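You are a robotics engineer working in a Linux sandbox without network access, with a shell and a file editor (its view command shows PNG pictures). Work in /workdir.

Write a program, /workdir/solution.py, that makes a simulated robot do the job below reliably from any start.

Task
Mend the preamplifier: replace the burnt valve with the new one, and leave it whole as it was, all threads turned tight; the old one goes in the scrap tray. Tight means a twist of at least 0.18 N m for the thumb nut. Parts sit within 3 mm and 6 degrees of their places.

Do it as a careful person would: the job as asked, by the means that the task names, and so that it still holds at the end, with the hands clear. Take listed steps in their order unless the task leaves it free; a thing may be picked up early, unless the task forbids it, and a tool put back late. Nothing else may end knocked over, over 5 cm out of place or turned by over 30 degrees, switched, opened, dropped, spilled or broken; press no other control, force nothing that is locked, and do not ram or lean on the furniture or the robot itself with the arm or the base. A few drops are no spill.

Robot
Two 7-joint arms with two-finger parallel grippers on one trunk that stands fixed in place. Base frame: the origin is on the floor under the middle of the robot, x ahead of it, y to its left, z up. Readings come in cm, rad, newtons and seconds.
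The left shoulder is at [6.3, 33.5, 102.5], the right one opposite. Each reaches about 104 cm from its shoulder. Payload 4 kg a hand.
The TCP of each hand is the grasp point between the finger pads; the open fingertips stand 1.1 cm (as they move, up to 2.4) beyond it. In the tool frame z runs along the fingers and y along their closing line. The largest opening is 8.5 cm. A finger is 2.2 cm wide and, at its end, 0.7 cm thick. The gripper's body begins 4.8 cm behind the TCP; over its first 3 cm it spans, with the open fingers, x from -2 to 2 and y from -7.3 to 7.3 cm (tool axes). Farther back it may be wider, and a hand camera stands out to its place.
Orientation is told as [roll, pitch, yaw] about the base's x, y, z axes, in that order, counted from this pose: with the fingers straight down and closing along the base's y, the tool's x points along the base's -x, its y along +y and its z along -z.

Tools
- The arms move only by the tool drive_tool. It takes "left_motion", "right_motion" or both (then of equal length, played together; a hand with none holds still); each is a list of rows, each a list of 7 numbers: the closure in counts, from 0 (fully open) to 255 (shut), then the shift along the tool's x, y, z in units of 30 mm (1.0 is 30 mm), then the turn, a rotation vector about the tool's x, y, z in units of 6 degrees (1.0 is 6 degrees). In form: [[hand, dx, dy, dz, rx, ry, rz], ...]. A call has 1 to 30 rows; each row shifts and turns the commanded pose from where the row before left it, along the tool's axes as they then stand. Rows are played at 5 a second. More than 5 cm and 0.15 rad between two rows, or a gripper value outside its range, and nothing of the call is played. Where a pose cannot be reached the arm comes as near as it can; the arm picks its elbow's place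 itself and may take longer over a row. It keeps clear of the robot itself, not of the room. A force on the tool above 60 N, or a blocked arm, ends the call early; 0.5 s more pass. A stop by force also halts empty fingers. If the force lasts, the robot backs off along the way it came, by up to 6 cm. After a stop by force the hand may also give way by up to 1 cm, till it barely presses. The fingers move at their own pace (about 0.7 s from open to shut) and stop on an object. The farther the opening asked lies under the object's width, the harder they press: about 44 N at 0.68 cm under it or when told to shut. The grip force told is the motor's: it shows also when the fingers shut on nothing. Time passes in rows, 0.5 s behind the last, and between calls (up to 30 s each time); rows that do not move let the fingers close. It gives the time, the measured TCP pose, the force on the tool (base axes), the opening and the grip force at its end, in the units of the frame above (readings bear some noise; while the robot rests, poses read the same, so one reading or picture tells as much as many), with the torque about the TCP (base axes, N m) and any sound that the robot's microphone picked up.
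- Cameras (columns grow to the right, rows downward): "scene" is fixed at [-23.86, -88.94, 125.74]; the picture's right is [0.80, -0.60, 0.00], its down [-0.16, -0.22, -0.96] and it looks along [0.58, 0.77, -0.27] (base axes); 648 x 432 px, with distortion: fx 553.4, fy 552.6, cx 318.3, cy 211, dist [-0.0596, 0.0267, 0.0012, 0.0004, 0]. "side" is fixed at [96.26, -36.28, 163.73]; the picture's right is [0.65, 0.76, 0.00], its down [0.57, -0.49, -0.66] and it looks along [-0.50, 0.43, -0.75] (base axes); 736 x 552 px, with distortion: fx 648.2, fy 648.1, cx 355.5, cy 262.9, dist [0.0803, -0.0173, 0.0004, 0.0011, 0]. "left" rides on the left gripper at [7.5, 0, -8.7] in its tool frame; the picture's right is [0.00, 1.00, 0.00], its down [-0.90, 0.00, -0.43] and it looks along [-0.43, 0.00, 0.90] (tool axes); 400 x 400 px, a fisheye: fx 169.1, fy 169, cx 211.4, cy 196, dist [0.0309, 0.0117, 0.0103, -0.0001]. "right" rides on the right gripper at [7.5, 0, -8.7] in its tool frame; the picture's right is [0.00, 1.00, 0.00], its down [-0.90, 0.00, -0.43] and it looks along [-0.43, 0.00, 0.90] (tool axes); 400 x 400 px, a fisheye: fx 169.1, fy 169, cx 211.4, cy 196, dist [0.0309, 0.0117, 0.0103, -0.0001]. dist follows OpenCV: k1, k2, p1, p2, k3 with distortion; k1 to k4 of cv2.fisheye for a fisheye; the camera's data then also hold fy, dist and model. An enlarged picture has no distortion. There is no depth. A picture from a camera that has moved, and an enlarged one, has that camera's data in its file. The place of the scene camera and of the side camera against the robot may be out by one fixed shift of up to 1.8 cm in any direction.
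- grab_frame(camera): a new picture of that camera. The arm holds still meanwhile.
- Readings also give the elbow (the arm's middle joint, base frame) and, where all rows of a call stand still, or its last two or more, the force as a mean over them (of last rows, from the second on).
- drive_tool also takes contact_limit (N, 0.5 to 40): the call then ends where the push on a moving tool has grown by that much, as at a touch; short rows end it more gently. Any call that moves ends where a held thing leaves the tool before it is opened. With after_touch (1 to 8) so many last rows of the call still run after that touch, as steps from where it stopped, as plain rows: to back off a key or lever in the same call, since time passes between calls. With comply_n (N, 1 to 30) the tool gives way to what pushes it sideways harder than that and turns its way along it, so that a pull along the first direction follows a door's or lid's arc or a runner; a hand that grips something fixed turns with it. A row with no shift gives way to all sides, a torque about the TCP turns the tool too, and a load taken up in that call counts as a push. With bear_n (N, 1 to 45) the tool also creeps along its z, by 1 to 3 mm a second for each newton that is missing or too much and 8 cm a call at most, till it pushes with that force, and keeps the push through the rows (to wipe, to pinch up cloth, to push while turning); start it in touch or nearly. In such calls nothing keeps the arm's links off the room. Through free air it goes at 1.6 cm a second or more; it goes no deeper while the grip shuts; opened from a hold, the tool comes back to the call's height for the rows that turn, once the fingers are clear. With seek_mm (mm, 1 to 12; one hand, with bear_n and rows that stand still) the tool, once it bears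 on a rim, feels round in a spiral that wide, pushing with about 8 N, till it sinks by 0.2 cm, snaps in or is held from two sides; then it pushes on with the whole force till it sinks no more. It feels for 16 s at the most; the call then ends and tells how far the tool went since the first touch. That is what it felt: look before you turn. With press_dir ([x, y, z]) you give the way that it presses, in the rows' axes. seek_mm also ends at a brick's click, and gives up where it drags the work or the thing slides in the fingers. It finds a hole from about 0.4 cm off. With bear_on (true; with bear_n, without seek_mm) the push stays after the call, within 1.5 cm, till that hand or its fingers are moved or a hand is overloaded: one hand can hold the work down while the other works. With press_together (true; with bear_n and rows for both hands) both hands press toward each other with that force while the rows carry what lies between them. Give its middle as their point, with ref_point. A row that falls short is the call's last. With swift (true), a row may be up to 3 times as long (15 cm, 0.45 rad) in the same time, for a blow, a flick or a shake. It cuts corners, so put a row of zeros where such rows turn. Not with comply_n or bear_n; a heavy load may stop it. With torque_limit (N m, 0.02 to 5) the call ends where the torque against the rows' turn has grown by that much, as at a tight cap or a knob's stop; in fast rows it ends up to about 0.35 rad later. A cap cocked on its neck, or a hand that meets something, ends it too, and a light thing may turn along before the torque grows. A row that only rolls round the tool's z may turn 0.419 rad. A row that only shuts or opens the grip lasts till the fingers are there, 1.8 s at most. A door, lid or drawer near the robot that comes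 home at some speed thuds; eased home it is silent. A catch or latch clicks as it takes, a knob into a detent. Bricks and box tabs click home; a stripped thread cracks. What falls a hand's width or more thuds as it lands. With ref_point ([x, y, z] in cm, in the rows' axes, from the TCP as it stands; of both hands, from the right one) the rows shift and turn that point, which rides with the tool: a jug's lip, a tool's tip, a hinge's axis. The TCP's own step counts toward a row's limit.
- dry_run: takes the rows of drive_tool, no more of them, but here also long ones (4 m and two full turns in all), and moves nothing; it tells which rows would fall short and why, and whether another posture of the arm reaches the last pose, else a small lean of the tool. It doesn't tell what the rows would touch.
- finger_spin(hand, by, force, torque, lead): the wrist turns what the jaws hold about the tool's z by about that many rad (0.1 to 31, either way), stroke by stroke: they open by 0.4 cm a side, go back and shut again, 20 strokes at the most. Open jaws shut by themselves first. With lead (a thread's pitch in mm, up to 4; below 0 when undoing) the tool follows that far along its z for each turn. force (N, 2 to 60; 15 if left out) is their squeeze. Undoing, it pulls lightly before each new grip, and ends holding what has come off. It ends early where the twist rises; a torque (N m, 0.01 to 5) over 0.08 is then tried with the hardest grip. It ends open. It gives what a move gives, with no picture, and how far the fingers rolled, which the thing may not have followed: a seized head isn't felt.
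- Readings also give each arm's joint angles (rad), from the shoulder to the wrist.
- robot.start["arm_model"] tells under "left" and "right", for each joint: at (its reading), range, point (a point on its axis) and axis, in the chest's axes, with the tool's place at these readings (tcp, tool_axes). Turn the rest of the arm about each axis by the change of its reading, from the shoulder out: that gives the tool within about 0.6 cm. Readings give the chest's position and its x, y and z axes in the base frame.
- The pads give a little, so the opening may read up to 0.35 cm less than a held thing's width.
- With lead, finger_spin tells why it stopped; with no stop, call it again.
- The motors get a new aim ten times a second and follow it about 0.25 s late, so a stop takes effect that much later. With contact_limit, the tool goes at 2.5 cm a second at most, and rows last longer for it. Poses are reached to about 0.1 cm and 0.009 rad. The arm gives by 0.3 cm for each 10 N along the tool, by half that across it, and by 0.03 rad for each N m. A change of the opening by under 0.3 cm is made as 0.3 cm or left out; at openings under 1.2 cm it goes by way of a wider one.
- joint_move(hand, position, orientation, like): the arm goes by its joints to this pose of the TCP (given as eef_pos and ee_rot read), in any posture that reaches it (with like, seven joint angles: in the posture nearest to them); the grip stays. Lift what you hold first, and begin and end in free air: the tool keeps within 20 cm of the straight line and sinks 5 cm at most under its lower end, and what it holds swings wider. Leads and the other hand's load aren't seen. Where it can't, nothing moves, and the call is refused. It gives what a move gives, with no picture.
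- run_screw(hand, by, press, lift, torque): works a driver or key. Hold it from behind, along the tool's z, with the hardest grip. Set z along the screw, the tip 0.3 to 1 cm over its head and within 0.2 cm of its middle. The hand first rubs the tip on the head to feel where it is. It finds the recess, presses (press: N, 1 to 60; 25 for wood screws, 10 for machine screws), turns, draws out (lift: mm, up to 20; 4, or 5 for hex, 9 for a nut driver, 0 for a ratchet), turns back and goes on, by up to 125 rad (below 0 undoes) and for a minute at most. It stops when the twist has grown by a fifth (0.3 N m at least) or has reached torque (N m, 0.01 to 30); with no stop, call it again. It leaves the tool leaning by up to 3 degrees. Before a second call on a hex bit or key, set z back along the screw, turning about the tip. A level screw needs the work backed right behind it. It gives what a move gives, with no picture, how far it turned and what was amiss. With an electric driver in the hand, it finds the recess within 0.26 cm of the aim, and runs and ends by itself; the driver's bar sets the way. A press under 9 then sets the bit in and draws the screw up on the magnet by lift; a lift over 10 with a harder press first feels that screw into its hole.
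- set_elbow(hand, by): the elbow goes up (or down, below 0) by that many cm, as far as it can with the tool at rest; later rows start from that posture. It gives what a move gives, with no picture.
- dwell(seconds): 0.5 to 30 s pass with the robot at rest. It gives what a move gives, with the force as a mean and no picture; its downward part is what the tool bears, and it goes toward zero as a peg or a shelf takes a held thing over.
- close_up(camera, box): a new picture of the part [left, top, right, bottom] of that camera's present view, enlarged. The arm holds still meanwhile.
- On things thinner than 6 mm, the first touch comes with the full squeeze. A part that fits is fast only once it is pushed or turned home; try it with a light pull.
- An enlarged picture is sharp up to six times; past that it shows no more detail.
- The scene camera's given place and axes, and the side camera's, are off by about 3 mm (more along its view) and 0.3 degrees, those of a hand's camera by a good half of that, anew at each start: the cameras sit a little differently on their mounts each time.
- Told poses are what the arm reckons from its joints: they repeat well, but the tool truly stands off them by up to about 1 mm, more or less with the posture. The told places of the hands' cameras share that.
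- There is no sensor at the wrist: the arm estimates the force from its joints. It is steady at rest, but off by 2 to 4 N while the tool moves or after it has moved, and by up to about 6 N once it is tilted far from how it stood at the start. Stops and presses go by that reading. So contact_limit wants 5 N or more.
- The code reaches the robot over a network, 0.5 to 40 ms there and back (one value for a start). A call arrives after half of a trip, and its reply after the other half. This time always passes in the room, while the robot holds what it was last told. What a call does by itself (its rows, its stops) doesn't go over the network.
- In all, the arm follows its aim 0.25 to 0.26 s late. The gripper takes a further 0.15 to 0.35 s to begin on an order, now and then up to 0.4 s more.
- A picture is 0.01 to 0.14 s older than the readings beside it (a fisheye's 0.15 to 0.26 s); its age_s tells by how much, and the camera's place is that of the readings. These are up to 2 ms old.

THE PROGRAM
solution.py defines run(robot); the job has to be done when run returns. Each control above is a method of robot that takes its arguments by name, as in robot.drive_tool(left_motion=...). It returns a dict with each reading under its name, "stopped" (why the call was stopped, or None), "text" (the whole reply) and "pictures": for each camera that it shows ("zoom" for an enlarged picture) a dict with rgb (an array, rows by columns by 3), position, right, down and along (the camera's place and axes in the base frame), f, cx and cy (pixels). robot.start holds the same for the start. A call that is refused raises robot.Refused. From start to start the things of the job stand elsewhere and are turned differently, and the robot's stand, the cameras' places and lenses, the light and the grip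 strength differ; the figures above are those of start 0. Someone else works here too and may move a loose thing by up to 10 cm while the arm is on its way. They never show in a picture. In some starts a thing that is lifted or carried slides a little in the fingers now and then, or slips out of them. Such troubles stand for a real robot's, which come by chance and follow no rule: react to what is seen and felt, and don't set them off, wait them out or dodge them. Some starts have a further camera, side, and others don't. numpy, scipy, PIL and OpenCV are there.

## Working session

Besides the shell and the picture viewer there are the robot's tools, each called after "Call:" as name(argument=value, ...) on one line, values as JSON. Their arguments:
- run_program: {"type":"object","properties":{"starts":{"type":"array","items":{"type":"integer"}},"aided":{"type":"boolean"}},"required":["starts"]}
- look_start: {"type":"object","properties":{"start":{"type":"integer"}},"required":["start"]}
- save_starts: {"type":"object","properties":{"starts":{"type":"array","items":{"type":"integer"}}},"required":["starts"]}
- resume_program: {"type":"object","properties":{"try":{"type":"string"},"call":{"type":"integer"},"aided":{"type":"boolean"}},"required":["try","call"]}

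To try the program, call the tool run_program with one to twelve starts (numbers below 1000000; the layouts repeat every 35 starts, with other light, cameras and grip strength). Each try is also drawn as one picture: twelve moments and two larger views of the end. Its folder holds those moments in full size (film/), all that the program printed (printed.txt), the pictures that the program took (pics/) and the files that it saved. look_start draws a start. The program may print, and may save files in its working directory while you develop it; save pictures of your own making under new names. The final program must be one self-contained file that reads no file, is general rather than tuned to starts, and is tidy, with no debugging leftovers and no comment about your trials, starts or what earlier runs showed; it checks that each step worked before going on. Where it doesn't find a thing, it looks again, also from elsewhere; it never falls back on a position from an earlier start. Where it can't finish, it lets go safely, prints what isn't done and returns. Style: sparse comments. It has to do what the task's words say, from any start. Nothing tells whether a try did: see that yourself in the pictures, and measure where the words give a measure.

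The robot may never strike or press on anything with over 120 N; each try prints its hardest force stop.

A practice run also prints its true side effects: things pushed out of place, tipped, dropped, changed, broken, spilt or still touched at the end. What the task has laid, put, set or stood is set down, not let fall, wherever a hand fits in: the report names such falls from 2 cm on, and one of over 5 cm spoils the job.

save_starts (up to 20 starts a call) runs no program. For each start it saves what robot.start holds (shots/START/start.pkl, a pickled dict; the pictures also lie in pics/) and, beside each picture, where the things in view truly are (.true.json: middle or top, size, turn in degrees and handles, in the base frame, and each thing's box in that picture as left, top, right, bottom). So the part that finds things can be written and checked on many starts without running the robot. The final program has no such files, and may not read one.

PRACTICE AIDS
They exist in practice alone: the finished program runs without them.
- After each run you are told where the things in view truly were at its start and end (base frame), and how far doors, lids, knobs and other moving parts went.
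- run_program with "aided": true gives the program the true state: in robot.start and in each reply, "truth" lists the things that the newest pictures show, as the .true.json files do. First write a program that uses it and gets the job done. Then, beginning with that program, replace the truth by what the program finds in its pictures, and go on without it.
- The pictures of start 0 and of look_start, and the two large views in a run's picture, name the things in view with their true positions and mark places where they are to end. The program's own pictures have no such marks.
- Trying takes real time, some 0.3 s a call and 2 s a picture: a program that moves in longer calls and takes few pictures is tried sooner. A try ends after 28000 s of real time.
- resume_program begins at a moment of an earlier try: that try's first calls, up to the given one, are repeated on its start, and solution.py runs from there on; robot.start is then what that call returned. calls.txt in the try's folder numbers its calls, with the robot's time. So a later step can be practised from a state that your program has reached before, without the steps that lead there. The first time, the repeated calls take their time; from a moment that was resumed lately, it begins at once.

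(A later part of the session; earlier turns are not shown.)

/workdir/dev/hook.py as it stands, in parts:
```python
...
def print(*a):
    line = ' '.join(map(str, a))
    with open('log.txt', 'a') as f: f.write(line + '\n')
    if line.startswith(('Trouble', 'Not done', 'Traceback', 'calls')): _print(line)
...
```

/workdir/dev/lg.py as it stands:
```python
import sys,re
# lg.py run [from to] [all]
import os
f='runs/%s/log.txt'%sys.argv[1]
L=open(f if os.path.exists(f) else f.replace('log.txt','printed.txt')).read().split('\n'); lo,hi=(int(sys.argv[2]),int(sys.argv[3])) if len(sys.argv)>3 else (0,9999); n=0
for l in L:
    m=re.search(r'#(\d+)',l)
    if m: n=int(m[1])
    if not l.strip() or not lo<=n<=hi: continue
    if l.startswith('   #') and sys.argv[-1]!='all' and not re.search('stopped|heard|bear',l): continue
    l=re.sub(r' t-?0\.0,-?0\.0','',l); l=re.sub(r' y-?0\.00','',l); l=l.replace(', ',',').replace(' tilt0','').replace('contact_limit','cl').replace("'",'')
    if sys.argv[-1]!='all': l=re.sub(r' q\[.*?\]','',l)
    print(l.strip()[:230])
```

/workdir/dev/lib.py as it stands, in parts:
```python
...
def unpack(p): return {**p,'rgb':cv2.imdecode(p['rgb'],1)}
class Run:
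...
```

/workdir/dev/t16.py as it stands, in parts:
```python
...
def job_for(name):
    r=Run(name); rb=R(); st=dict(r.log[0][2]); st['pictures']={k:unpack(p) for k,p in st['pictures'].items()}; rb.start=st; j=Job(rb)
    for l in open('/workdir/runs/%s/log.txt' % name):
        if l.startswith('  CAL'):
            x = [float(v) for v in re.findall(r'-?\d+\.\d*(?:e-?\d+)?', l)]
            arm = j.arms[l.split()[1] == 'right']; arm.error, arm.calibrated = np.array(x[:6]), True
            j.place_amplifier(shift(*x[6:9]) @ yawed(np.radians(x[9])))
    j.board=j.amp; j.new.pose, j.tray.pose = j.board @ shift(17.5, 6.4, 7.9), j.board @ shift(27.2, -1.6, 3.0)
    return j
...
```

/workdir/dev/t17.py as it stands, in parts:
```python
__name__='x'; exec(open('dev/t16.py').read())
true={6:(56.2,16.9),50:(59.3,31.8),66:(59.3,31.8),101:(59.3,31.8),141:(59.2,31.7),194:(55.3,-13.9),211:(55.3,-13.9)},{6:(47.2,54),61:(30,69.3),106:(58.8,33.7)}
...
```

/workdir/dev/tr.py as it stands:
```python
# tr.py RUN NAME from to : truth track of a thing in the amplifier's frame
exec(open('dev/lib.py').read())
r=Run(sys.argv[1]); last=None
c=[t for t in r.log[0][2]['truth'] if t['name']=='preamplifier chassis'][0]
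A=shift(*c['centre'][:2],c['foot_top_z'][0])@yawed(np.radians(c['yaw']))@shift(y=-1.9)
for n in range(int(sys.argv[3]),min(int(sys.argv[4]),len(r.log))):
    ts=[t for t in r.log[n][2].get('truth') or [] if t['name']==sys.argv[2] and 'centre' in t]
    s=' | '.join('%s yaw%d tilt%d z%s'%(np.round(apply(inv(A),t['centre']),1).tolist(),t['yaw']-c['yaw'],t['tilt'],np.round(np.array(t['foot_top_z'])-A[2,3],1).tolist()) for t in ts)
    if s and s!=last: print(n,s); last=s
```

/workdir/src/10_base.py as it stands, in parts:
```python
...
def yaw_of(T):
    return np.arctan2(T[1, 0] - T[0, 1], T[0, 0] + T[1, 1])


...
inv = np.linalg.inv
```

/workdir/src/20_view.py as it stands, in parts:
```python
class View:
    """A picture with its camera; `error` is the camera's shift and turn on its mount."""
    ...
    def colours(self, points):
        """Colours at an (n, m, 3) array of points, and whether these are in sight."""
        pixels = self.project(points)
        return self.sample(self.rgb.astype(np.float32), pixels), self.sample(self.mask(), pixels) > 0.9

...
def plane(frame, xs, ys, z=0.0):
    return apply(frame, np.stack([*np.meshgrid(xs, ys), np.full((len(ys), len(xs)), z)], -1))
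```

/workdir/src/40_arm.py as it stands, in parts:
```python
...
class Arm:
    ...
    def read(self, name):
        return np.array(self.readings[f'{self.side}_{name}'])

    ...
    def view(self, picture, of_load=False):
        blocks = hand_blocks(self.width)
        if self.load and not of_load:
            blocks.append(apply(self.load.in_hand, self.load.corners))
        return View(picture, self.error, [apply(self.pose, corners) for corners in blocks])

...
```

```bash
cd /workdir && python dev/lg.py 030_start29 455 470 all | cut -c1-200; python dev/tr.py 030_start29 "clamp bar" 455 490 | tail -5; python dev/lg.py 030_start16 358 378 all | cut -c1-200 | grep -v wide_sight; python dev/tr.py 030_start16 "clamp bar" 350 385 | tail -6; python - <<'EOF'
import cv2,glob,numpy as np
fs=sorted(glob.glob('/workdir/runs/030_start29/fit_04[789]*.jpg'))
sel=[f for f in fs if '_0475' in f][:1]+[f for f in fs if '_0486' in f][:1]
print(sel)
cv2.imwrite('/workdir/v/m.png',np.hstack([cv2.resize(cv2.imread(f),(640,640)) for f in sel]))
EOF
```

```text
#455 l drive n1  p[70.73,23.16,81.86] w5.20 F[-1.4,-0.1,0.5] q[0.0,1.0,-0.2,0.9,0.0,1.2,1.4]
fit #457 sight:locate [70.73,23.17,77.94] y-88.20 share [0.99,0.99,0.49] moved [0.01,0.0,0.01] y0.01 | clamp bar err[0.03,-0.03,0.24]
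LOC #457 clamp bar True [70.73,23.19,77.93] y-88.20 by [0.03,0.02,0.0] clamp bar err[0.03,-0.01,0.23]
#458 l drive n1  p[70.72,23.23,81.89] w5.20 F[-0.7,0.3,-0.5] q[0.0,1.0,-0.1,0.9,0.0,1.2,1.4]
#459 l drive n4 {cl: 8.0} p[70.77,23.21,80.15] w5.20 F[-0.1,0.7,0.9] q[0.0,1.0,-0.1,0.9,0.0,1.1,1.4]
#460 l drive n1  p[70.73,23.14,80.01] w5.20 F[0.2,1.2,0.7] q[0.0,1.0,-0.2,1.0,0.0,1.1,1.4]
#461 l drive n6 {cl: 6.0} p[70.74,23.18,79.14] w5.20 F[-0.3,1.0,3.8] q[0.0,1.1,-0.2,1.0,0.0,1.1,1.4]
#462 l drive n1  p[70.75,23.17,79.17] w5.24 F[-0.3,0.9,2.4] q[0.0,1.1,-0.2,0.9,0.0,1.1,1.4]
#463 l drive n1  p[70.73,23.3,79.26] w5.20 F[0.0,1.0,0.2] q[0.0,1.1,-0.2,1.0,0.0,1.1,1.4]
#464 l drive n1  p[70.71,23.21,79.36] w5.20 F[-0.1,1.0,0.1] q[0.0,1.1,-0.2,1.0,0.0,1.1,1.4]
#465 l drive n1  p[70.73,23.17,79.42] w3.40 F[0.1,1.0,1.9] q[0.0,1.1,-0.2,1.0,0.0,1.1,1.4]
#466 l drive n8  p[70.69,23.18,82.26] w3.40 F[-0.3,0.2,-1.2] q[0.0,1.0,-0.2,0.9,0.0,1.2,1.4]
#467 l drive n7  p[70.68,23.22,95.78] w3.40 F[-0.2,0.2,-0.9] q[0.1,0.9,-0.2,0.7,0.0,1.5,1.4]
#468 l drive n12  p[68.79,20.98,95.68] w0.00 F[-0.5,0.6,0.2] q[0.1,0.9,-0.1,0.8,0.0,1.4,1.4] stopped=stopped in row 2 (left hand): the held thing left the tool; the commanded pose is now the measured 
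Trouble: the clamp bar left the fingers.
#470 l drive n1  p[68.79,20.98,95.67] w5.16 F[-0.8,0.7,0.3] q[0.1,0.9,-0.1,0.8,0.0,1.4,1.4]
455 [-23.9, 7.2, 0.4] yaw0 tilt0 z[0.0, 0.8]
466 [-23.9, 7.2, 3.3] yaw0 tilt0 z[2.8, 3.7]
467 [-23.9, 7.2, 16.3] yaw0 tilt1 z[15.7, 17.0]
468 [-22.6, 14.4, 1.1] yaw2 tilt97 z[-0.7, 2.9]
469 [-22.6, 14.6, 0.8] yaw2 tilt90 z[-0.9, 2.5]
#358 l drive n1  p[37.68,78.77,81.68] w5.24 F[2.1,1.2,0.7] q[-0.9,0.8,0.1,1.4,-0.1,0.9,1.9]
#359 l drive n4 {cl: 8.0} p[37.61,78.82,79.85] w5.24 F[2.0,1.0,0.1] q[-0.9,0.8,0.1,1.4,-0.1,0.9,1.9]
#360 l drive n1  p[37.73,78.79,79.89] w5.24 F[1.9,2.1,-0.5] q[-0.9,0.8,0.1,1.4,-0.1,0.9,1.9]
#361 l drive n7 {cl: 6.0} p[37.64,78.69,78.92] w5.24 F[4.2,0.6,0.1] q[-0.9,0.8,0.1,1.4,-0.1,0.9,1.9] stopped=stopped in row 7 (left hand): the force on the tool changed by as much as was asked; the co
#362 l drive n1  p[37.66,78.81,79.26] w5.24 F[1.3,-0.5,-0.6] q[-0.9,0.8,0.1,1.4,-0.1,0.9,1.9]
#363 l drive n1  p[37.66,78.78,79.23] w5.24 F[1.2,-0.5,-0.6] q[-0.9,0.8,0.1,1.4,-0.1,0.9,1.9]
#364 l drive n1  p[37.67,78.79,79.23] w3.40 F[2.8,-0.3,0.4] q[-0.9,0.8,0.1,1.4,-0.1,0.9,1.9]
#365 l drive n8  p[37.63,78.78,82.16] w0.00 F[1.2,0.6,-2.2] q[-0.9,0.8,0.1,1.4,-0.1,0.9,1.9] stopped=stopped in row 8 (left hand): the held thing left the tool; the commanded pose is now the measured 
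Trouble: the clamp bar left the fingers.
#367 l drive n1  p[37.64,78.76,82.16] w5.24 F[1.4,0.7,-1.9] q[-0.9,0.8,0.1,1.4,-0.1,0.9,1.9]
#368 l drive n4  p[37.59,78.75,95.49] w5.24 F[2.3,0.4,-2.8] q[-0.9,0.7,0.1,1.2,-0.1,1.3,1.8]
#369 l drive n6  p[30.17,79.1,96.91] w5.24 F[4.3,0.5,-0.9] q[-0.9,0.6,0.3,1.4,-0.2,1.2,1.3]
#370 l drive n1  p[30.08,79.09,96.96] w5.24 F[3.6,1.4,-0.1] q[-0.9,0.6,0.3,1.3,-0.2,1.3,1.3]
fit #373 sight:hunt [37.86,78.97,77.94] y-48.32 share [0.96,0.96] moved [-0.02,-0.1,0.15] y-0.06 | clamp bar err[-0.04,-0.03,0.24]
#374 l drive n6  p[33.92,83.54,95.47] w5.24 F[1.8,0.3,-0.6] q[-1.0,0.7,0.1,1.1,-0.1,1.3,2.0]
#375 l drive n1  p[33.92,83.46,95.4] w5.24 F[-0.6,-1.5,-1.2] q[-1.0,0.7,0.1,1.1,-0.1,1.3,2.0]
#376 l drive n1  p[33.92,83.46,95.38] w5.24 F[-0.4,-1.8,-1.3] q[-1.0,0.7,0.1,1.1,-0.1,1.3,2.0]
fit #378 sight:locate [37.88,78.97,77.92] y-48.37 share [0.98,0.98] moved [0.01,0.01,0.13] y-0.04 | clamp bar err[-0.02,-0.03,0.22]
352 [-24.0, 7.3, 0.4] yaw1 tilt0 z[0.0, 0.8]
364 [-24.0, 7.1, 0.4] yaw0 tilt0 z[0.0, 0.8]
365 [-24.0, 7.5, 0.4] yaw-1 tilt0 z[0.0, 0.8]
['/workdir/runs/030_start29/fit_0475_77.jpg', '/workdir/runs/030_start29/fit_0486_85.jpg']
```

View /workdir/v/m.png

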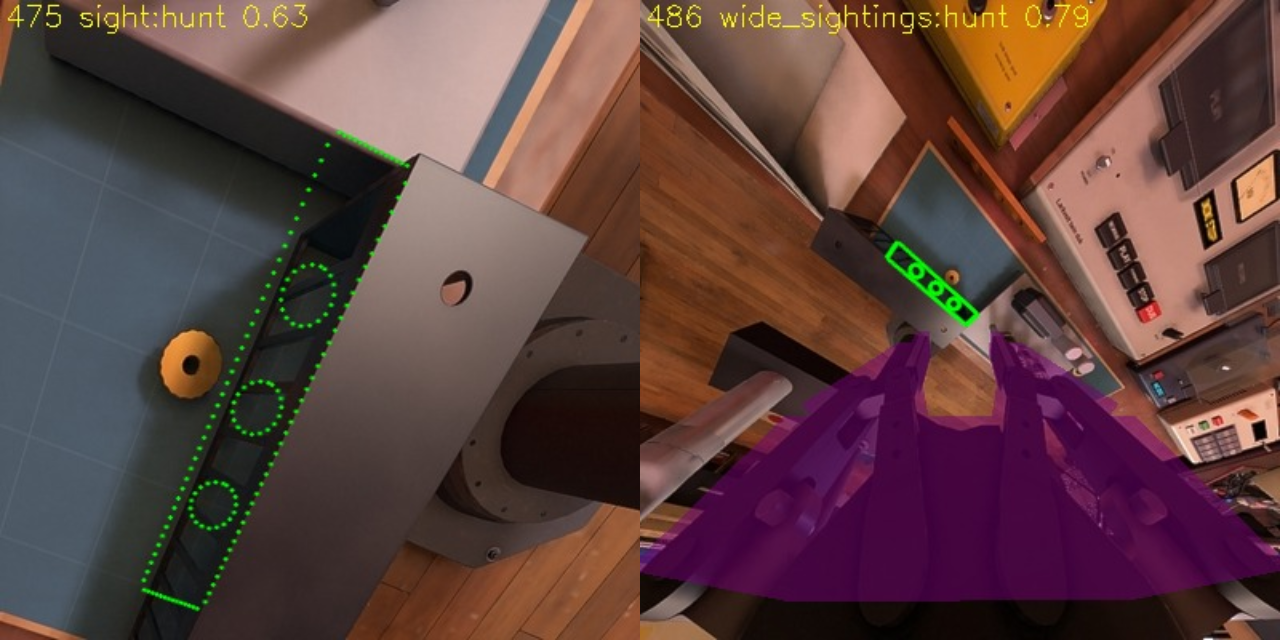

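```bash
cd /workdir && cat > dev/t18.py <<'EOF'
__name__='x'; exec(open('dev/t16.py').read())
ims=[]
chroma=lambda c: np.stack([np.log((c[...,0]+8)/(c[...,1]+8)),np.log((c[...,1]+8)/(c[...,2]+8))],-1)
for d in sorted(glob.glob('runs/030*')+glob.glob('runs/021*')):
    name=d[5:]; j=job_for(name); r=Run(name); out=name
    fs=[f for f in r.fits if f['who']=='sight:locate' and f['share']>0.8 and f['span'][5]>0 and (abs(f['F'][2,3]-j.amp[2,3]-12.5)<0.28 or abs(f['F'][2,3]-j.amp[2,3]-0.9)<0.4) and abs(np.sin(yaw_of(f['F'])-yaw_of(j.amp)))<0.1 and abs((inv(j.amp)@f['F'])[0,3]%24-12)>11]
    for f in fs[:1]+fs[2:4]:
        v=r.view(f['n']); c,vis=v.colours(plane(f['F'],np.linspace(-9,9,30),np.array([-1.4,1.4]))); out+=' | bar %s %s'%(np.median(c[vis],0).astype(int),np.round(np.median(chroma(c[vis]),0),2))
    st=r.log[0][2]; cs=[]
    for side in ('left','right'):
        v=View(unpack(st['pictures'][side])); c,vis=v.colours(plane(j.amp,np.linspace(-30,30,60),np.array([-11,-10,-9.5,12.8,13.2]),-0.9)); cs.append(c[vis&(c.max(-1)>30)])
    c=np.vstack(cs); ch=chroma(c); ch=ch[ch.sum(1)>0.5]
    print(out.replace('  ',' '),'| wood',np.round(np.percentile(ch,(50,90),axis=0),2).tolist() if len(ch) else '')
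EOF
python dev/t18.py
```

```text
021_start1 | wood [[0.58, 0.27], [0.71, 0.38]]
021_start10 | bar [243 122 71] [0.65 0.5 ] | bar [214 100 52] [0.72 0.6 ] | bar [192 86 34] [0.75 0.77] | wood [[0.6, 0.28], [0.72, 0.38]]
021_start11 | bar [235 122 67] [0.62 0.53] | bar [196 90 43] [0.74 0.63] | bar [164 74 28] [0.74 0.8 ] | wood [[0.56, 0.33], [0.77, 0.47]]
021_start13 | wood [[0.6, 0.3], [0.7, 0.42]]
021_start14 | bar [242 138 84] [0.54 0.44] | bar [252 124 70] [0.68 0.53] | bar [229 111 55] [0.7 0.61] | wood [[0.61, 0.28], [0.7, 0.36]]
021_start2 | bar [95 55 57] [ 0.37 -0.02] | bar [210 102 58] [0.67 0.5 ] | bar [192 86 35] [0.75 0.78] | wood [[0.61, 0.3], [0.71, 0.39]]
021_start4 | bar [82 54 57] [ 0.31 -0.01] | bar [246 129 76] [0.61 0.49] | bar [186 89 36] [0.7 0.76] | wood [[0.56, 0.29], [0.67, 0.41]]
021_start5 | bar [234 106 60] [0.74 0.51] | bar [204 83 40] [0.84 0.61] | bar [174 68 25] [0.86 0.78] | wood [[0.66, 0.3], [0.75, 0.42]]
021_start6 | bar [193 91 53] [0.68 0.49] | bar [172 76 39] [0.76 0.58] | bar [138 60 23] [0.77 0.74] | wood [[0.65, 0.31], [0.7, 0.42]]
021_start7 | bar [213 102 58] [0.69 0.5 ] | bar [180 80 42] [0.76 0.56] | bar [150 66 26] [0.77 0.75] | wood [[0.61, 0.28], [0.74, 0.47]]
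021_start8 | bar [85 50 54] [ 0.35 -0.04] | bar [206 103 61] [0.66 0.48] | bar [198 90 37] [0.74 0.75] | wood [[0.63, 0.28], [0.72, 0.42]]
021_start9 | wood [[0.49, 0.31], [0.65, 0.5]]
030_start1 | bar [223 110 64] [0.66 0.5 ] | bar [198 88 47] [0.76 0.55] | bar [165 71 29] [0.76 0.7 ] | wood [[0.58, 0.27], [0.71, 0.37]]
030_start15 | bar [95 72 73] [ 0.27 -0.02] | bar [251 134 81] [0.58 0.46] | bar [242 130 76] [0.59 0.51] | wood [[0.55, 0.33], [0.64, 0.42]]
030_start16 | bar [253 151 94] [0.5 0.44] | bar [234 112 60] [0.7 0.56] | bar [199 93 40] [0.73 0.76] | wood [[0.58, 0.32], [0.69, 0.42]]
030_start17 | bar [88 50 51] [0.39 0. ] | bar [230 115 66] [0.65 0.52] | bar [181 80 29] [0.75 0.81] | wood [[0.65, 0.31], [0.71, 0.4]]
030_start19 | bar [189 99 57] [0.6 0.5] | bar [169 80 40] [0.69 0.59] | bar [152 70 29] [0.71 0.75] | wood [[0.59, 0.32], [0.67, 0.42]]
030_start22 | bar [210 95 50] [0.75 0.57] | bar [175 74 39] [0.81 0.56] | bar [142 58 23] [0.82 0.72] | wood [[0.65, 0.29], [0.74, 0.39]]
030_start24 | bar [86 52 53] [ 0.33 -0.01] | bar [203 102 62] [0.64 0.47] | bar [185 86 35] [0.72 0.77] | wood [[0.61, 0.29], [0.69, 0.4]]
030_start27 | bar [228 127 82] [0.55 0.42] | bar [215 100 53] [0.72 0.56] | bar [185 84 32] [0.78 0.79] | wood [[0.57, 0.27], [0.66, 0.36]]
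030_start29 | bar [226 111 60] [0.68 0.55] | bar [197 90 46] [0.75 0.59] | bar [166 74 31] [0.75 0.73] | wood [[0.62, 0.35], [0.7, 0.48]]
030_start31 | bar [223 115 67] [0.63 0.48] | bar [210 97 52] [0.74 0.55] | bar [179 80 33] [0.75 0.77] | wood [[0.61, 0.3], [0.71, 0.42]]
030_start34 | bar [108 69 72] [ 0.34 -0.03] | bar [252 131 78] [0.63 0.47] | bar [254 127 56] [0.66 0.72] | wood [[0.6, 0.27], [0.69, 0.4]]
030_start4 | bar [81 53 56] [ 0.31 -0.02] | bar [217 112 65] [0.62 0.5 ] | bar [174 83 33] [0.7 0.77] | wood [[0.56, 0.29], [0.67, 0.43]]
```

```bash
cd /workdir && ls && wc -l src/*.py && cat build.sh && cat src/10_base.py src/20_view.py
```

```text
__pycache__
build.sh
dev
dev_list.py
dev_mont.py
exp.sh
pics
runs
shots
solution.py
src
src_v1
src_v2
src_v3
start0
v
   92 src/10_base.py
   78 src/20_view.py
  112 src/30_shapes.py
   82 src/35_fit.py
  180 src/40_arm.py
   26 src/45_board.py
  349 src/50_bench.py
  389 src/60_job.py
 1308 total
#!/bin/bash
# build.sh            -> dev build;  build.sh final -> clean build;  build.sh RUN CALL -> dev build that replays a log
cd /workdir
if [ "$1" = final ]; then cat src/*.py > solution.py
else cat src/*.py dev/hook.py > solution.py
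  [ -n "$2" ] && sed -i "s#^_REPLAY = None#_REPLAY = ('/workdir/runs/$1/log.pkl', $2)#" solution.py
  [ -n "$LIMIT" ] && sed -i "s#^_LIMIT = 9e99#_LIMIT = $(( $(date +%s) + 60 * $LIMIT ))#" solution.py
  [ -n "$FAULTS" ] && sed -i "s#^_FAULTS = {}#_FAULTS = $FAULTS#" solution.py
fi
python -m py_compile solution.py && wc -l solution.py
"""Replace the preamplifier's burnt valve. Lengths are in cm, angles in rad, poses are 4x4 matrices."""
import functools
import itertools

import cv2
import numpy as np
from scipy.ndimage import maximum_filter
from scipy.optimize import least_squares
from scipy.spatial.transform import Rotation

# The amplifier's frame lies on the mat midway between the studs: x to the right, y away from the robot.
# A part's frame lies at the middle of its top.
STUD_X, SOCKET_X, BOARD_Y = 8.2, (-4.5, 0.0, 4.5), 1.9
DECK_TOP, SOCKET_TOP, VALVE_TOP, BAR_TOP, CAGE_TOP, STUD_TOP, NUT_TOP = 4.0, 5.3, 12.0, 12.5, 12.95, 14.4, 14.55
PITCH, THREAD, TIGHT = 0.1, 0.6, 0.5
UPPER_ARM, FOREARM, HAND_LENGTH, FULL_OPENING = 42.1, 31.45, 30.95, 8.53

CAMERA_AXES = ('right', 'down', 'along')
HEADINGS = np.radians(np.arange(0, 360, 30))
LEANS = (0, 0.1, -0.1, 0.2, -0.2, 0.3, -0.3, 0.4)
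UP = np.array([0.0, 0.0, 1.0])
DOWN = np.diag([-1.0, 1.0, -1.0])


class Trouble(Exception):
    """A step did not work."""


def turn(vector):
    return cv2.Rodrigues(np.asarray(vector, float))[0]


def turn_of(R):
    return Rotation.from_matrix(R).as_rotvec()


def pose(p=(0, 0, 0), R=None):
    T = np.eye(4)
    T[:3, 3] = p
    if R is not None:
        T[:3, :3] = R
    return T


def shift(x=0.0, y=0.0, z=0.0):
    return pose((x, y, z))


def yawed(angle):
    return pose(R=turn(UP * angle))


def pitched(angle):
    return pose(R=turn((0, angle, 0)))


def yaw_of(T):
    return np.arctan2(T[1, 0] - T[0, 1], T[0, 0] + T[1, 1])


def apply(T, points):
    return np.asarray(points, float) @ T[:3, :3].T + T[:3, 3]


def gap(A, B):
    """Distance and angle between two poses."""
    return np.linalg.norm(A[:3, 3] - B[:3, 3]), np.linalg.norm(turn_of(A[:3, :3].T @ B[:3, :3]))


def lifted(T, height):
    return shift(z=height) @ T


def at_height(T, other):
    return lifted(T, (other - T)[2, 3])


def level(T):
    return pose(T[:3, 3]) @ yawed(yaw_of(T))


def hand(heading, lean=0.0):
    """A downward tool with its camera toward `heading` and its wrist leaning the other way."""
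    return yawed(heading) @ pose(R=np.diag([1.0, -1.0, -1.0])) @ pitched(lean)


def block(xs, ys, zs):
    return np.array(list(itertools.product(xs, ys, zs)), float)


inv = np.linalg.inv


class View:
    """A picture with its camera; `error` is the camera's shift and turn on its mount."""

    def __init__(self, picture, error=np.zeros(6), cover=()):
        self.picture, self.rgb, self.cover = picture, picture['rgb'], list(cover)
        axes = np.array([picture[k] for k in CAMERA_AXES], float)
        self.eye = picture['position'] + error[:3] @ axes
        self.axes = turn(error[3:]) @ axes
        self.tensors, self.clear = {}, None

    def project(self, points):
        pic = self.picture
        d = (points - self.eye) @ self.axes.T
        side = np.hypot(d[..., 0], d[..., 1]) + 1e-9
        if pic.get('model') == 'fisheye':
            angle = np.arctan2(side, d[..., 2])
            radius = angle * np.polyval([*pic['dist'][::-1], 1], np.minimum(angle, 1.4) ** 2)
        else:
            radius = side / np.maximum(d[..., 2], 1e-3)
            if 'dist' in pic:
                radius = radius * np.polyval([*pic['dist'][1::-1], 1], np.minimum(radius, 1.5) ** 2)
        return d[..., :2] * (radius / side)[..., None] * (pic['f'], pic.get('fy', pic['f'])) + (pic['cx'], pic['cy'])

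    @staticmethod
    def sample(image, pixels):
        return cv2.remap(image, pixels.astype(np.float32), None, cv2.INTER_LINEAR)

    def mask(self):
        """1 where the picture shows the room, 0 where the hand is in the way."""
        if self.clear is None:
            self.clear = np.ones(self.rgb.shape[:2], np.float32)
            for corners in self.cover:
                hull = cv2.convexHull(np.clip(self.project(corners), -2e4, 2e4).astype(np.int32))
                cv2.fillConvexPoly(self.clear, hull, 0)
        return self.clear

    def colours(self, points):
        """Colours at an (n, m, 3) array of points, and whether these are in sight."""
        pixels = self.project(points)
        return self.sample(self.rgb.astype(np.float32), pixels), self.sample(self.mask(), pixels) > 0.9

    def edge_strength(self, pixels, along, blur):
        """Contrast of edges that run in the given directions at the given pixels."""
        if blur not in self.tensors:
            r, g, b = np.log(cv2.GaussianBlur(self.rgb.astype(np.float32), (0, 0), blur) + 20).transpose(2, 0, 1)
            channels = np.dstack([(r + g + b) / 3, 0.8 * (r - b), 0.8 * (r - g)])
            gx, gy = (cv2.Scharr(channels, -1, *d, scale=2.5 * blur / 32) for d in ((1, 0), (0, 1)))
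            tensor = np.dstack([(gx * gx).sum(2), (gx * gy).sum(2), (gy * gy).sum(2)])
            self.tensors[blur] = tensor * self.mask()[..., None]
        xx, xy, yy = self.sample(self.tensors[blur], pixels).transpose(2, 0, 1)
        tx, ty = (along / (np.linalg.norm(along, axis=-1, keepdims=True) + 1e-9)).transpose(2, 0, 1)
        lengthwise = np.maximum(xx * tx * tx + 2 * xy * tx * ty + yy * ty * ty, 0)
        return np.maximum(np.sqrt(np.maximum(xx + yy - lengthwise, 0)) - np.sqrt(lengthwise), 0)


def blueness(rgb):
    r, g, b = np.moveaxis(rgb, -1, 0)
    return np.clip((np.minimum(g, b) - r) / (g + 15) / 0.08, 0, 1) * (b < 1.7 * g)


def redness(rgb):
    r, g, b = np.moveaxis(rgb, -1, 0)
    return np.clip(((r - np.maximum(g, b)) / (r + 15) - 0.5) / 0.12, 0, 1) * (g < 1.3 * b + 5)


def spottiness(rgb, radius):
    """How much a warm-coloured spot differs from its surroundings on nearly all sides."""
    r, g, b = np.log(cv2.GaussianBlur(rgb, (0, 0), radius / 4) + 20).transpose(2, 0, 1)
    colour = np.dstack([(r + g + b) / 6, r - b, r - g])
    ways = np.round(radius * np.column_stack([np.cos(HEADINGS), np.sin(HEADINGS)])).astype(int)
    contrasts = [np.linalg.norm(colour - np.roll(colour, way, (0, 1)), axis=2) for way in ways]
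    return np.sort(contrasts, axis=0)[1] * (r > b)


def plane(frame, xs, ys, z=0.0):
    return apply(frame, np.stack([*np.meshgrid(xs, ys), np.full((len(ys), len(xs)), z)], -1))
```

```bash
cd /workdir && cat src/30_shapes.py src/35_fit.py
```

```text
# An outline is an array of edge points, each with the edge's direction, as seen from `eye` in the thing's frame.
def ring(radius, z=0.0, x=0.0, y=0.0, facing=None):
    angles = np.linspace(0, 2 * np.pi, int(14 + 22 * radius), endpoint=False)
    out = np.column_stack([np.cos(angles), np.sin(angles), 0 * angles])
    edges = np.stack([(x, y, z) + radius * out, np.cross(UP, out)], 1)
    return edges if facing is None else edges[((facing - edges[:, 0]) * out).sum(1) > 0]


def line(a, b, spacing=0.5):
    a, b = np.array(a, float), np.array(b, float)
    length = np.linalg.norm(b - a)
    points = np.linspace(a, b, int(length / spacing) + 3)[1:-1]
    return np.stack([points, np.broadcast_to((b - a) / length, points.shape)], 1)


def rectangle(width, depth, z=0.0, y=0.0, spacing=0.5, corner=0.0):
    w, d, c = width / 2, depth / 2, corner
    return np.vstack([line((c - w, y + s * d, z), (w - c, y + s * d, z), spacing) for s in (-1, 1)]
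                     + [line((s * w, y + c - d, z), (s * w, y + d - c, z), spacing / 2) for s in (-1, 1)])


def flanks(eye, radius, low, high):
    """The two sides of an upright cylinder."""
    distance = np.hypot(*eye[:2])
    if distance < 1.5 * radius:
        return np.zeros((0, 2, 3))
    angles = np.arctan2(eye[1], eye[0]) + np.array([-1, 1]) * np.arccos(radius / distance)
    feet = radius * np.column_stack([np.cos(angles), np.sin(angles)])
    return np.vstack([line((*foot, low), (*foot, high), 0.2) for foot in feet])


def dome(eye, radius, z):
    """The skyline of the upper half of a ball."""
    sight = eye - z * UP
    distance = np.linalg.norm(sight)
    R = Rotation.align_vectors([sight], [UP])[0].as_matrix()
    edges = ring(radius * np.sqrt(1 - (radius / distance) ** 2), radius ** 2 / distance) @ R.T
    edges[:, 0] += z * UP
    return edges[edges[:, 0, 2] > z]


def cylinder(eye, radius, low, high):
    rims = [ring(radius, z, facing=None if whole else eye) for z, whole in ((high, eye[2] > high), (low, eye[2] < low))]
    return np.vstack([*rims, flanks(eye, radius, low, high)])


def nut_outline(eye):
    if eye[2] > np.hypot(*eye[:2]):
        return np.vstack([ring(1.285, -0.03), ring(0.35, -0.04), ring(1.3, -1.1, facing=eye)[::2]])
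    collar = behind(lambda eye: cylinder(eye, 0.68, -1.6, -1.1), [((-1.2, -1.2, -1.1), (1.2, 1.2, 0))])(eye)
    holes = [ring(0.35, z) for z, in_sight in ((0, eye[2] > 3), (-1.6, eye[2] < -4)) if in_sight]
    return np.vstack([cylinder(eye, 1.285, -1.08, -0.03), collar, *holes])


def cage_outline(eye):
    return np.vstack([rectangle(21, 5.6), ring(0.4, x=-STUD_X), ring(0.4, x=STUD_X)])


def bar_outline(eye):
    return np.vstack([rectangle(19, 3.4)] + [ring(1.08, x=x)[::2] for x in SOCKET_X])


def valve_outline(eye):
    return np.vstack([dome(eye, 1.41, -1.2), flanks(eye, 1.39, -5.1, -1.2)[::2],
                      ring(1.55, -5.12, facing=eye), ring(1.55, -6.47, facing=eye), flanks(eye, 1.55, -6.47, -5.12)])


def burnt_outline(eye):
    return np.vstack([valve_outline(eye), ring(1.4, -1.96, facing=eye)])


def socket_outline(eye):
    return np.vstack([ring(radius) for radius in (1.68, 1.04, 0.68, 0.46)])


def stud_outline(eye):
    return np.vstack([ring(0.2), ring(0.3, -0.1, facing=-eye), flanks(eye, 0.3, -1.3, -0.1)])


def tray_outline(eye):
    return np.vstack([rectangle(11.5, 8.5, corner=0.7), rectangle(10.9, 7.9, corner=0.7)])


def chassis_outline(eye):
    return np.vstack([rectangle(23.9, 14.9, DECK_TOP, 2.47, 0.8, 0.3)] + [ring(1.18, 9.0, x, 6.9)[::2] for x in (3.0, 7.5)])


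def moved(outline, T):
    """The outline of a thing that stands at T."""
    def placed(eye):
        edges = outline(apply(inv(T), eye)) @ T[:3, :3].T
        edges[:, 0] += T[:3, 3]
        return edges
    return placed


def joined(*outlines):
    return lambda eye: np.vstack([outline(eye) for outline in outlines])


def behind(outline, boxes):
    """What is left of an outline behind boxes, each given by its lowest and highest corner."""
    def visible(eye):
        edges = outline(eye)
        for corners in boxes:
            crossings = (np.array(corners)[:, None] - eye) / (edges[:, 0] - eye + 1e-9)
            enter, leave = crossings.min(0).max(1), crossings.max(0).min(1)
            edges = edges[enter > np.minimum(leave, 0.97)]
        return edges
    return visible


def nudged(T, x):
    return T @ pose(x[:3], turn(x[3:]))


def trace(view, outline, T):
    """Pixels of an outline, its normals there, and how they move along these as the pose changes."""
    points, tangents = outline(apply(inv(T), view.eye)).transpose(1, 0, 2)
    steps = [tangents, *np.eye(3), *(np.cross(axis, points) for axis in np.eye(3))]
    pixels = view.project(apply(T, points))
    motion = (view.project(apply(T, np.array([points + 1e-3 * step for step in steps]))) - pixels) / 1e-3
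    normals = motion[0, :, ::-1] * (1, -1) / (np.linalg.norm(motion[0], axis=1, keepdims=True) + 1e-9)
    return pixels, normals, (motion[1:] * normals).sum(2).T


def nearest_edges(view, pixels, normals, reach):
    """Offset and strength of the best edge across each outline point."""
    offsets = np.linspace(-reach, reach, 25)
    along = np.repeat(normals[:, None, ::-1] * (1, -1), len(offsets), 1)
    strength = view.edge_strength(pixels[:, None] + offsets[:, None] * normals[:, None], along, 1 + reach // 8)
    before, here, after = strength[:, :-2], strength[:, 1:-1], strength[:, 2:]
    merit = np.log1p(here / 0.03) * (here > before) * (here >= after) * np.exp(-(offsets[1:-1] / reach) ** 2)
    at = np.arange(len(pixels)), merit.argmax(1)
    between = (after - before)[at] / (2 * (2 * here - before - after)[at] + 1e-9)
    return offsets[at[1] + 1] + np.clip(between, -1, 1) * reach / 12, here[at] * (merit[at] > 0)


def refine(view, outline, T, slack, reach, x):
    """Pull an outline onto the picture's edges; `slack` is how well T is known, in its own axes.

    Gives the pose and the share of the outline that lies on edges."""
    prior = np.diag(1 / np.maximum(slack, 1e-6) ** 2)
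    for reach in (reach, 0.7 * reach, 4.0, 3.0, 3.0, 3.0):
        pixels, normals, motion = trace(view, outline, nudged(T, x))
        seen = view.sample(view.mask(), pixels[None])[0] > 0.9
        if seen.mean() < 0.25:
            return T, 0.0
        miss, strength = nearest_edges(view, pixels[seen], normals[seen], reach)
        firm, motion, step = np.clip(strength / 0.05 - 0.2, 0, 1), motion[seen], np.zeros(6)
        variance = 1 + 0.03 ** 2 * (motion[:, :2] ** 2).sum(1).mean()
        for _ in range(4):
            weight = firm * 20 / seen.sum() / variance / (1 + ((miss - motion @ step) / (0.3 * reach)) ** 2)
            step = np.linalg.solve(motion.T * weight @ motion + prior, motion.T * weight @ miss - prior @ x)
        x = x + step
    return nudged(T, x), np.sum(firm / (1 + ((miss - motion @ step) / 2) ** 4)) / max(seen.sum(), 0.6 * len(seen))


def search(view, outline, T, span, count):
    """The best matches on a grid of poses within `span` of T, and the grid's step in pixels."""
    extent = np.multiply(span, np.sqrt((trace(view, outline, T)[2] ** 2).mean(0)))
    step = 3.0
    while np.prod(2 * np.round(extent / step) + 1) > 40000:
        step *= 1.15
    sizes = 2 * np.round(extent / step).astype(int) + 1
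    ticks = [np.linspace(-s, s, n) if n > 1 else [0.0] for s, n in zip(span, sizes)]
    shifts, turns = (np.array(list(itertools.product(*part))) for part in (ticks[:3], ticks[3:]))
    scores = np.zeros((len(shifts), len(turns)))
    for k, vector in enumerate(turns):
        edges = moved(outline, pose(R=turn(vector)))(apply(inv(T), view.eye))
        points, tangents = edges[np.linspace(0, len(edges) - 1, 70).astype(int)].transpose(1, 0, 2)
        for part in np.array_split(np.arange(len(shifts)), len(shifts) // 5000 + 1):
            pixels, ahead = (view.project(apply(T, p + shifts[part, None])) for p in (points, points + 0.01 * tangents))
            strength = view.edge_strength(pixels, ahead - pixels, round(0.5 * step, 1))
            scores[part, k] = np.log1p(np.minimum(strength, 0.4) / 0.03).mean(1)
    peaks = scores * (scores == maximum_filter(scores.reshape(sizes), 3).reshape(scores.shape))
    best = zip(*np.unravel_index(np.argsort(-peaks, axis=None)[:count], peaks.shape))
    return [np.r_[shifts[i], turns[k]] for i, k in best if peaks[i, k] > 0], step


def matches(view, outline, T, span, slack=None, count=4):
    """Fitted poses within `span` of T with their shares, the best first."""
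    slack = np.array(span if slack is None else slack, float)
    starts, step = search(view, outline, T, span, count)
    fits = [refine(view, outline, T, slack, max(5.0, 1.5 * step), x) for x in [np.zeros(6), *starts]]

    def merit(fit):
        change = inv(T) @ fit[0]
        surprise = np.sum((np.r_[change[:3, 3], turn_of(change[:3, :3])] / np.maximum(slack, 1e-3)) ** 2)
        return fit[1] - min(0.02 * surprise, 0.15)

    return sorted(fits, key=merit, reverse=True)
```

```bash
cd /workdir && cat src/40_arm.py
```

```text
def finger_length(width):
    return np.sqrt(5.7 ** 2 - (width / 2 - 0.63) ** 2) - 3.33


def hand_blocks(width):
    """Corners of the pads, the links and the palm in the tool's frame."""
    inner, tip = width / 2, finger_length(width)
    pad = block((-1.15, 1.15), (inner, inner + 0.8), (tip - 3.8, tip))
    link = np.vstack([block((-1.4, 1.4), (inner + 0.6, inner + 1.6), [tip - 2.0]),
                      block((-2.0, 2.0), (min(inner, 1.3), inner + 3.3), [-4.8])])[[0, 4, 1, 5, 2, 6, 3, 7]]
    return [pad, link, pad * (1, -1, 1), link * (1, -1, 1), block((-3.8, 2.0), (-6, 6), (-8, -5.3))]


@functools.cache
def hand_points(width):
    """Points all over the hand, with its camera, its rear box and the wrist."""
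    blocks = hand_blocks(width)[:4] + [block((-6.2, 9.3), (-2, 2), (-12, -7.2)), block((4, 8.5), (-4.7, 4.7), (-17, -13.5)),
                                       block((-1.8, 1.8), (-6.4, 6.4), (-8, -5.3))]
    blocks += [block((-r, r), (-r, r), (z - 4, z)) for r, z in ((4.2, -8), (4.8, -14), (5.4, -20), (6, -26))]
    mixes = [np.column_stack([1 - t, t]) for t in (np.linspace(0, 1, n) for n in (9, 4, 3))]
    return np.vstack([np.einsum('ia,jb,kc,abcd->ijkd', *mixes, b.reshape(2, 2, 2, 3)).reshape(-1, 3) for b in blocks])


class Arm:
    def __init__(self, robot, readings, side):
        self.robot, self.readings, self.side = robot, readings, side
        chest = pose(readings['chest position'], np.transpose(readings['chest axes']))
        model = readings['arm_model'][side]
        self.shoulder = apply(chest, model['point'][1])
        self.signs = np.resize([-np.sign(model['axis'][0][2]), 1], 7)
        self.closure, self.load, self.error, self.calibrated, self.still = 0, None, np.zeros(6), False, True
        self.lens = readings['pictures'][side]
        self.mount = inv(self.pose) @ pose(self.lens['position'], np.transpose([self.lens[k] for k in CAMERA_AXES]))

    def read(self, name):
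        return np.array(self.readings[f'{self.side}_{name}'])

    @property
    def pose(self):
        return pose(self.read('eef_pos'), Rotation.from_euler('xyz', self.read('ee_rot')).as_matrix() @ DOWN)

    @property
    def width(self):
        return float(self.read('gripper_width'))

    @property
    def lost_load(self):
        return self.load is not None and self.width < 0.9

    def call(self, control, **arguments):
        if 'camera' in arguments and not self.still:
            self.call('dwell', seconds=0.5)
        self.still = control == 'dwell' or 'camera' in arguments
        try:
            reply = getattr(self.robot, control)(**arguments)
        except self.robot.Refused as refusal:
            raise Trouble(f'{control} was refused: {refusal}') from None
        self.readings.update(reply)
        return reply

    def posture(self, T):
        """The wrist's distance from the shoulder and the joint angles, with the elbow up and all roll in the last joint."""
        way = apply(T, (0, 0, -HAND_LENGTH)) - self.shoulder
        reach, azimuth = np.linalg.norm(way), np.arctan2(way[1], way[0])
        cosine = (UPPER_ARM ** 2 + reach ** 2 - FOREARM ** 2) / (2 * UPPER_ARM * reach)
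        slant = np.arccos(way[2] / reach) - np.arccos(np.clip(cosine, -1, 1))
        droop = np.pi / 2 - np.arctan2(way[2] - UPPER_ARM * np.cos(slant), np.hypot(*way[:2]) - UPPER_ARM * np.sin(slant))
        droop %= 2 * np.pi
        wrist = pitched(-droop) @ yawed(-azimuth) @ T
        roll = yaw_of(wrist @ yawed(np.pi))
        return reach, self.signs * (-azimuth, slant, 0, droop - slant, 0, np.arccos(np.clip(wrist[2, 2], -1, 1)), roll)

    def strain(self, T):
        reach, q = self.posture(T)
        if reach > 73.0 or abs(q[6]) > 2.7 or q[5] > 1.95 or q[3] > 2.45:
            return np.inf
        return 0.15 * max(reach - 68, 0) ** 2 + max(abs(q[6]) - 1.6, 0) + 10 * max(0.3 - q[1], 0)

    def within_reach(self, T, reach=69.0):
        way = apply(T, (0, 0, -HAND_LENGTH)) - self.shoulder
        excess = 1 - np.sqrt(max(reach ** 2 - way[2] ** 2, 0)) / np.hypot(*way[:2])
        return shift(*(-max(excess, 0) * way[:2])) @ T

    def outward(self, point):
        way = point - self.shoulder
        return np.arctan2(way[1], way[0])

    def rows(self, T, step):
        """Rows of a straight move that rolls the last joint the way it can go."""
        here = self.pose
        D = here[:3, :3].T @ T[:3, :3]
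        roll = yaw_of(D)
        if abs(roll) > 0.3:
            needed = self.signs[6] * (self.posture(T)[1][6] - self.read('joint angles')[4::2].sum())
            roll += 2 * np.pi * round((needed - roll) / (2 * np.pi))
        swing, way = turn_of(D @ turn(-UP * roll)), (T - here)[:3, 3]
        n = int(max(1, np.ceil(np.linalg.norm(way) / step), np.ceil((abs(roll) + np.linalg.norm(swing)) / 0.14)))
        axes = [here[:3, :3] @ turn(swing * i / n) @ turn(UP * roll * i / n) for i in range(n + 1)]
        return [[*(way @ a / n / 3), *np.degrees(turn_of(a.T @ b)) / 6] for a, b in zip(axes, axes[1:])]

    def drive(self, rows, **options):
        rows = [[self.closure, *map(float, row)] for row in rows]
        for first in range(0, len(rows), 30):
            reply = self.call('drive_tool', **{f'{self.side}_motion': rows[first:first + 30]}, **options)
            if self.lost_load:
                raise Trouble(f'the {self.load.name} left the fingers')
            if reply['stopped']:
                break
        return reply

    def at(self, T, distance=0.4, angle=0.04):
        return all(np.less(gap(self.pose, T), (distance, angle)))

    def go(self, T, step=None):
        for _ in range(2):
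            if not self.at(T, 0.03, 0.003):
                stopped = self.drive(self.rows(T, step or (2.0 if self.load else 3.5)))['stopped']
                if stopped:
                    raise Trouble(stopped)
            if self.at(T):
                return
        raise Trouble(f'the {self.side} hand falls short')

    def settle(self, T):
        """Work the play out of the last millimetre."""
        for _ in range(3):
            if self.at(T, 0.05, 0.006):
                break
            self.drive([0.6 * np.array(row) for row in self.rows(T, 1.0)])

    def feel(self, T, step=0.2, limit=6.0):
        """Move toward T; tells whether a touch ended the move."""
        return bool(self.drive(self.rows(T, step), contact_limit=limit)['stopped'])

    def ease(self, T):
        """Go to T where something might be in the way."""
        for _ in range(3):
            before = self.pose
            if not self.feel(T, 0.5, 8.0) or self.at(T, 0.15):
                return self.go(T)
            if self.at(before):
                break
        raise Trouble(f'something is in the way of the {self.side} hand')

    def press(self, force, **options):
        return self.drive([[0] * 6] * 10, bear_n=force, press_dir=(-UP @ self.pose[:3, :3]).tolist(), **options)

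    def swing(self, T):
        """Go to T by the joints, into the plain posture."""
        self.call('joint_move', hand=self.side, position=T[:3, 3].tolist(), like=self.posture(T)[1].tolist(),
                  orientation=Rotation.from_matrix(T[:3, :3] @ DOWN).as_euler('xyz').tolist())

    def jaws(self, width):
        self.closure = int(np.clip(255 * (1 - width / FULL_OPENING), 0, 255))
        self.drive([[0] * 6])

    def view(self, picture, of_load=False):
        blocks = hand_blocks(self.width)
        if self.load and not of_load:
            blocks.append(apply(self.load.in_hand, self.load.corners))
        return View(picture, self.error, [apply(self.pose, corners) for corners in blocks])

    def look(self, camera=None):
        picture = self.call('grab_frame', camera=camera or self.side)['pictures'][camera or self.side]
        return View(picture) if camera else self.view(picture)

    def close_up(self, outline, T, margin=1.0, of_load=False):
        """An enlarged picture of an outline at T, with a margin in cm."""
        camera = self.pose @ self.mount
        whole = View({**self.lens, 'position': camera[:3, 3], **dict(zip(CAMERA_AXES, camera[:3, :3].T))})
        points = apply(T, outline(apply(inv(T), whole.eye))[:, 0])
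        pixels = whole.project(points[:, None] + apply(pose(R=T[:3, :3]), margin * block((-1, 1), (-1, 1), [0])))
        size = self.lens['rgb'].shape[0]
        low, high = np.clip([pixels.min((0, 1)), pixels.max((0, 1))], 0, size)
        half = np.clip((high - low).max() / 2, size / 12, 0.38 * size)
        middle = np.clip((low + high) / 2, half, size - half)
        box = np.round([*(middle - half), *(middle + half)]).astype(int).tolist()
        return self.view(self.call('close_up', camera=self.side, box=box)['pictures']['zoom'], of_load)
```

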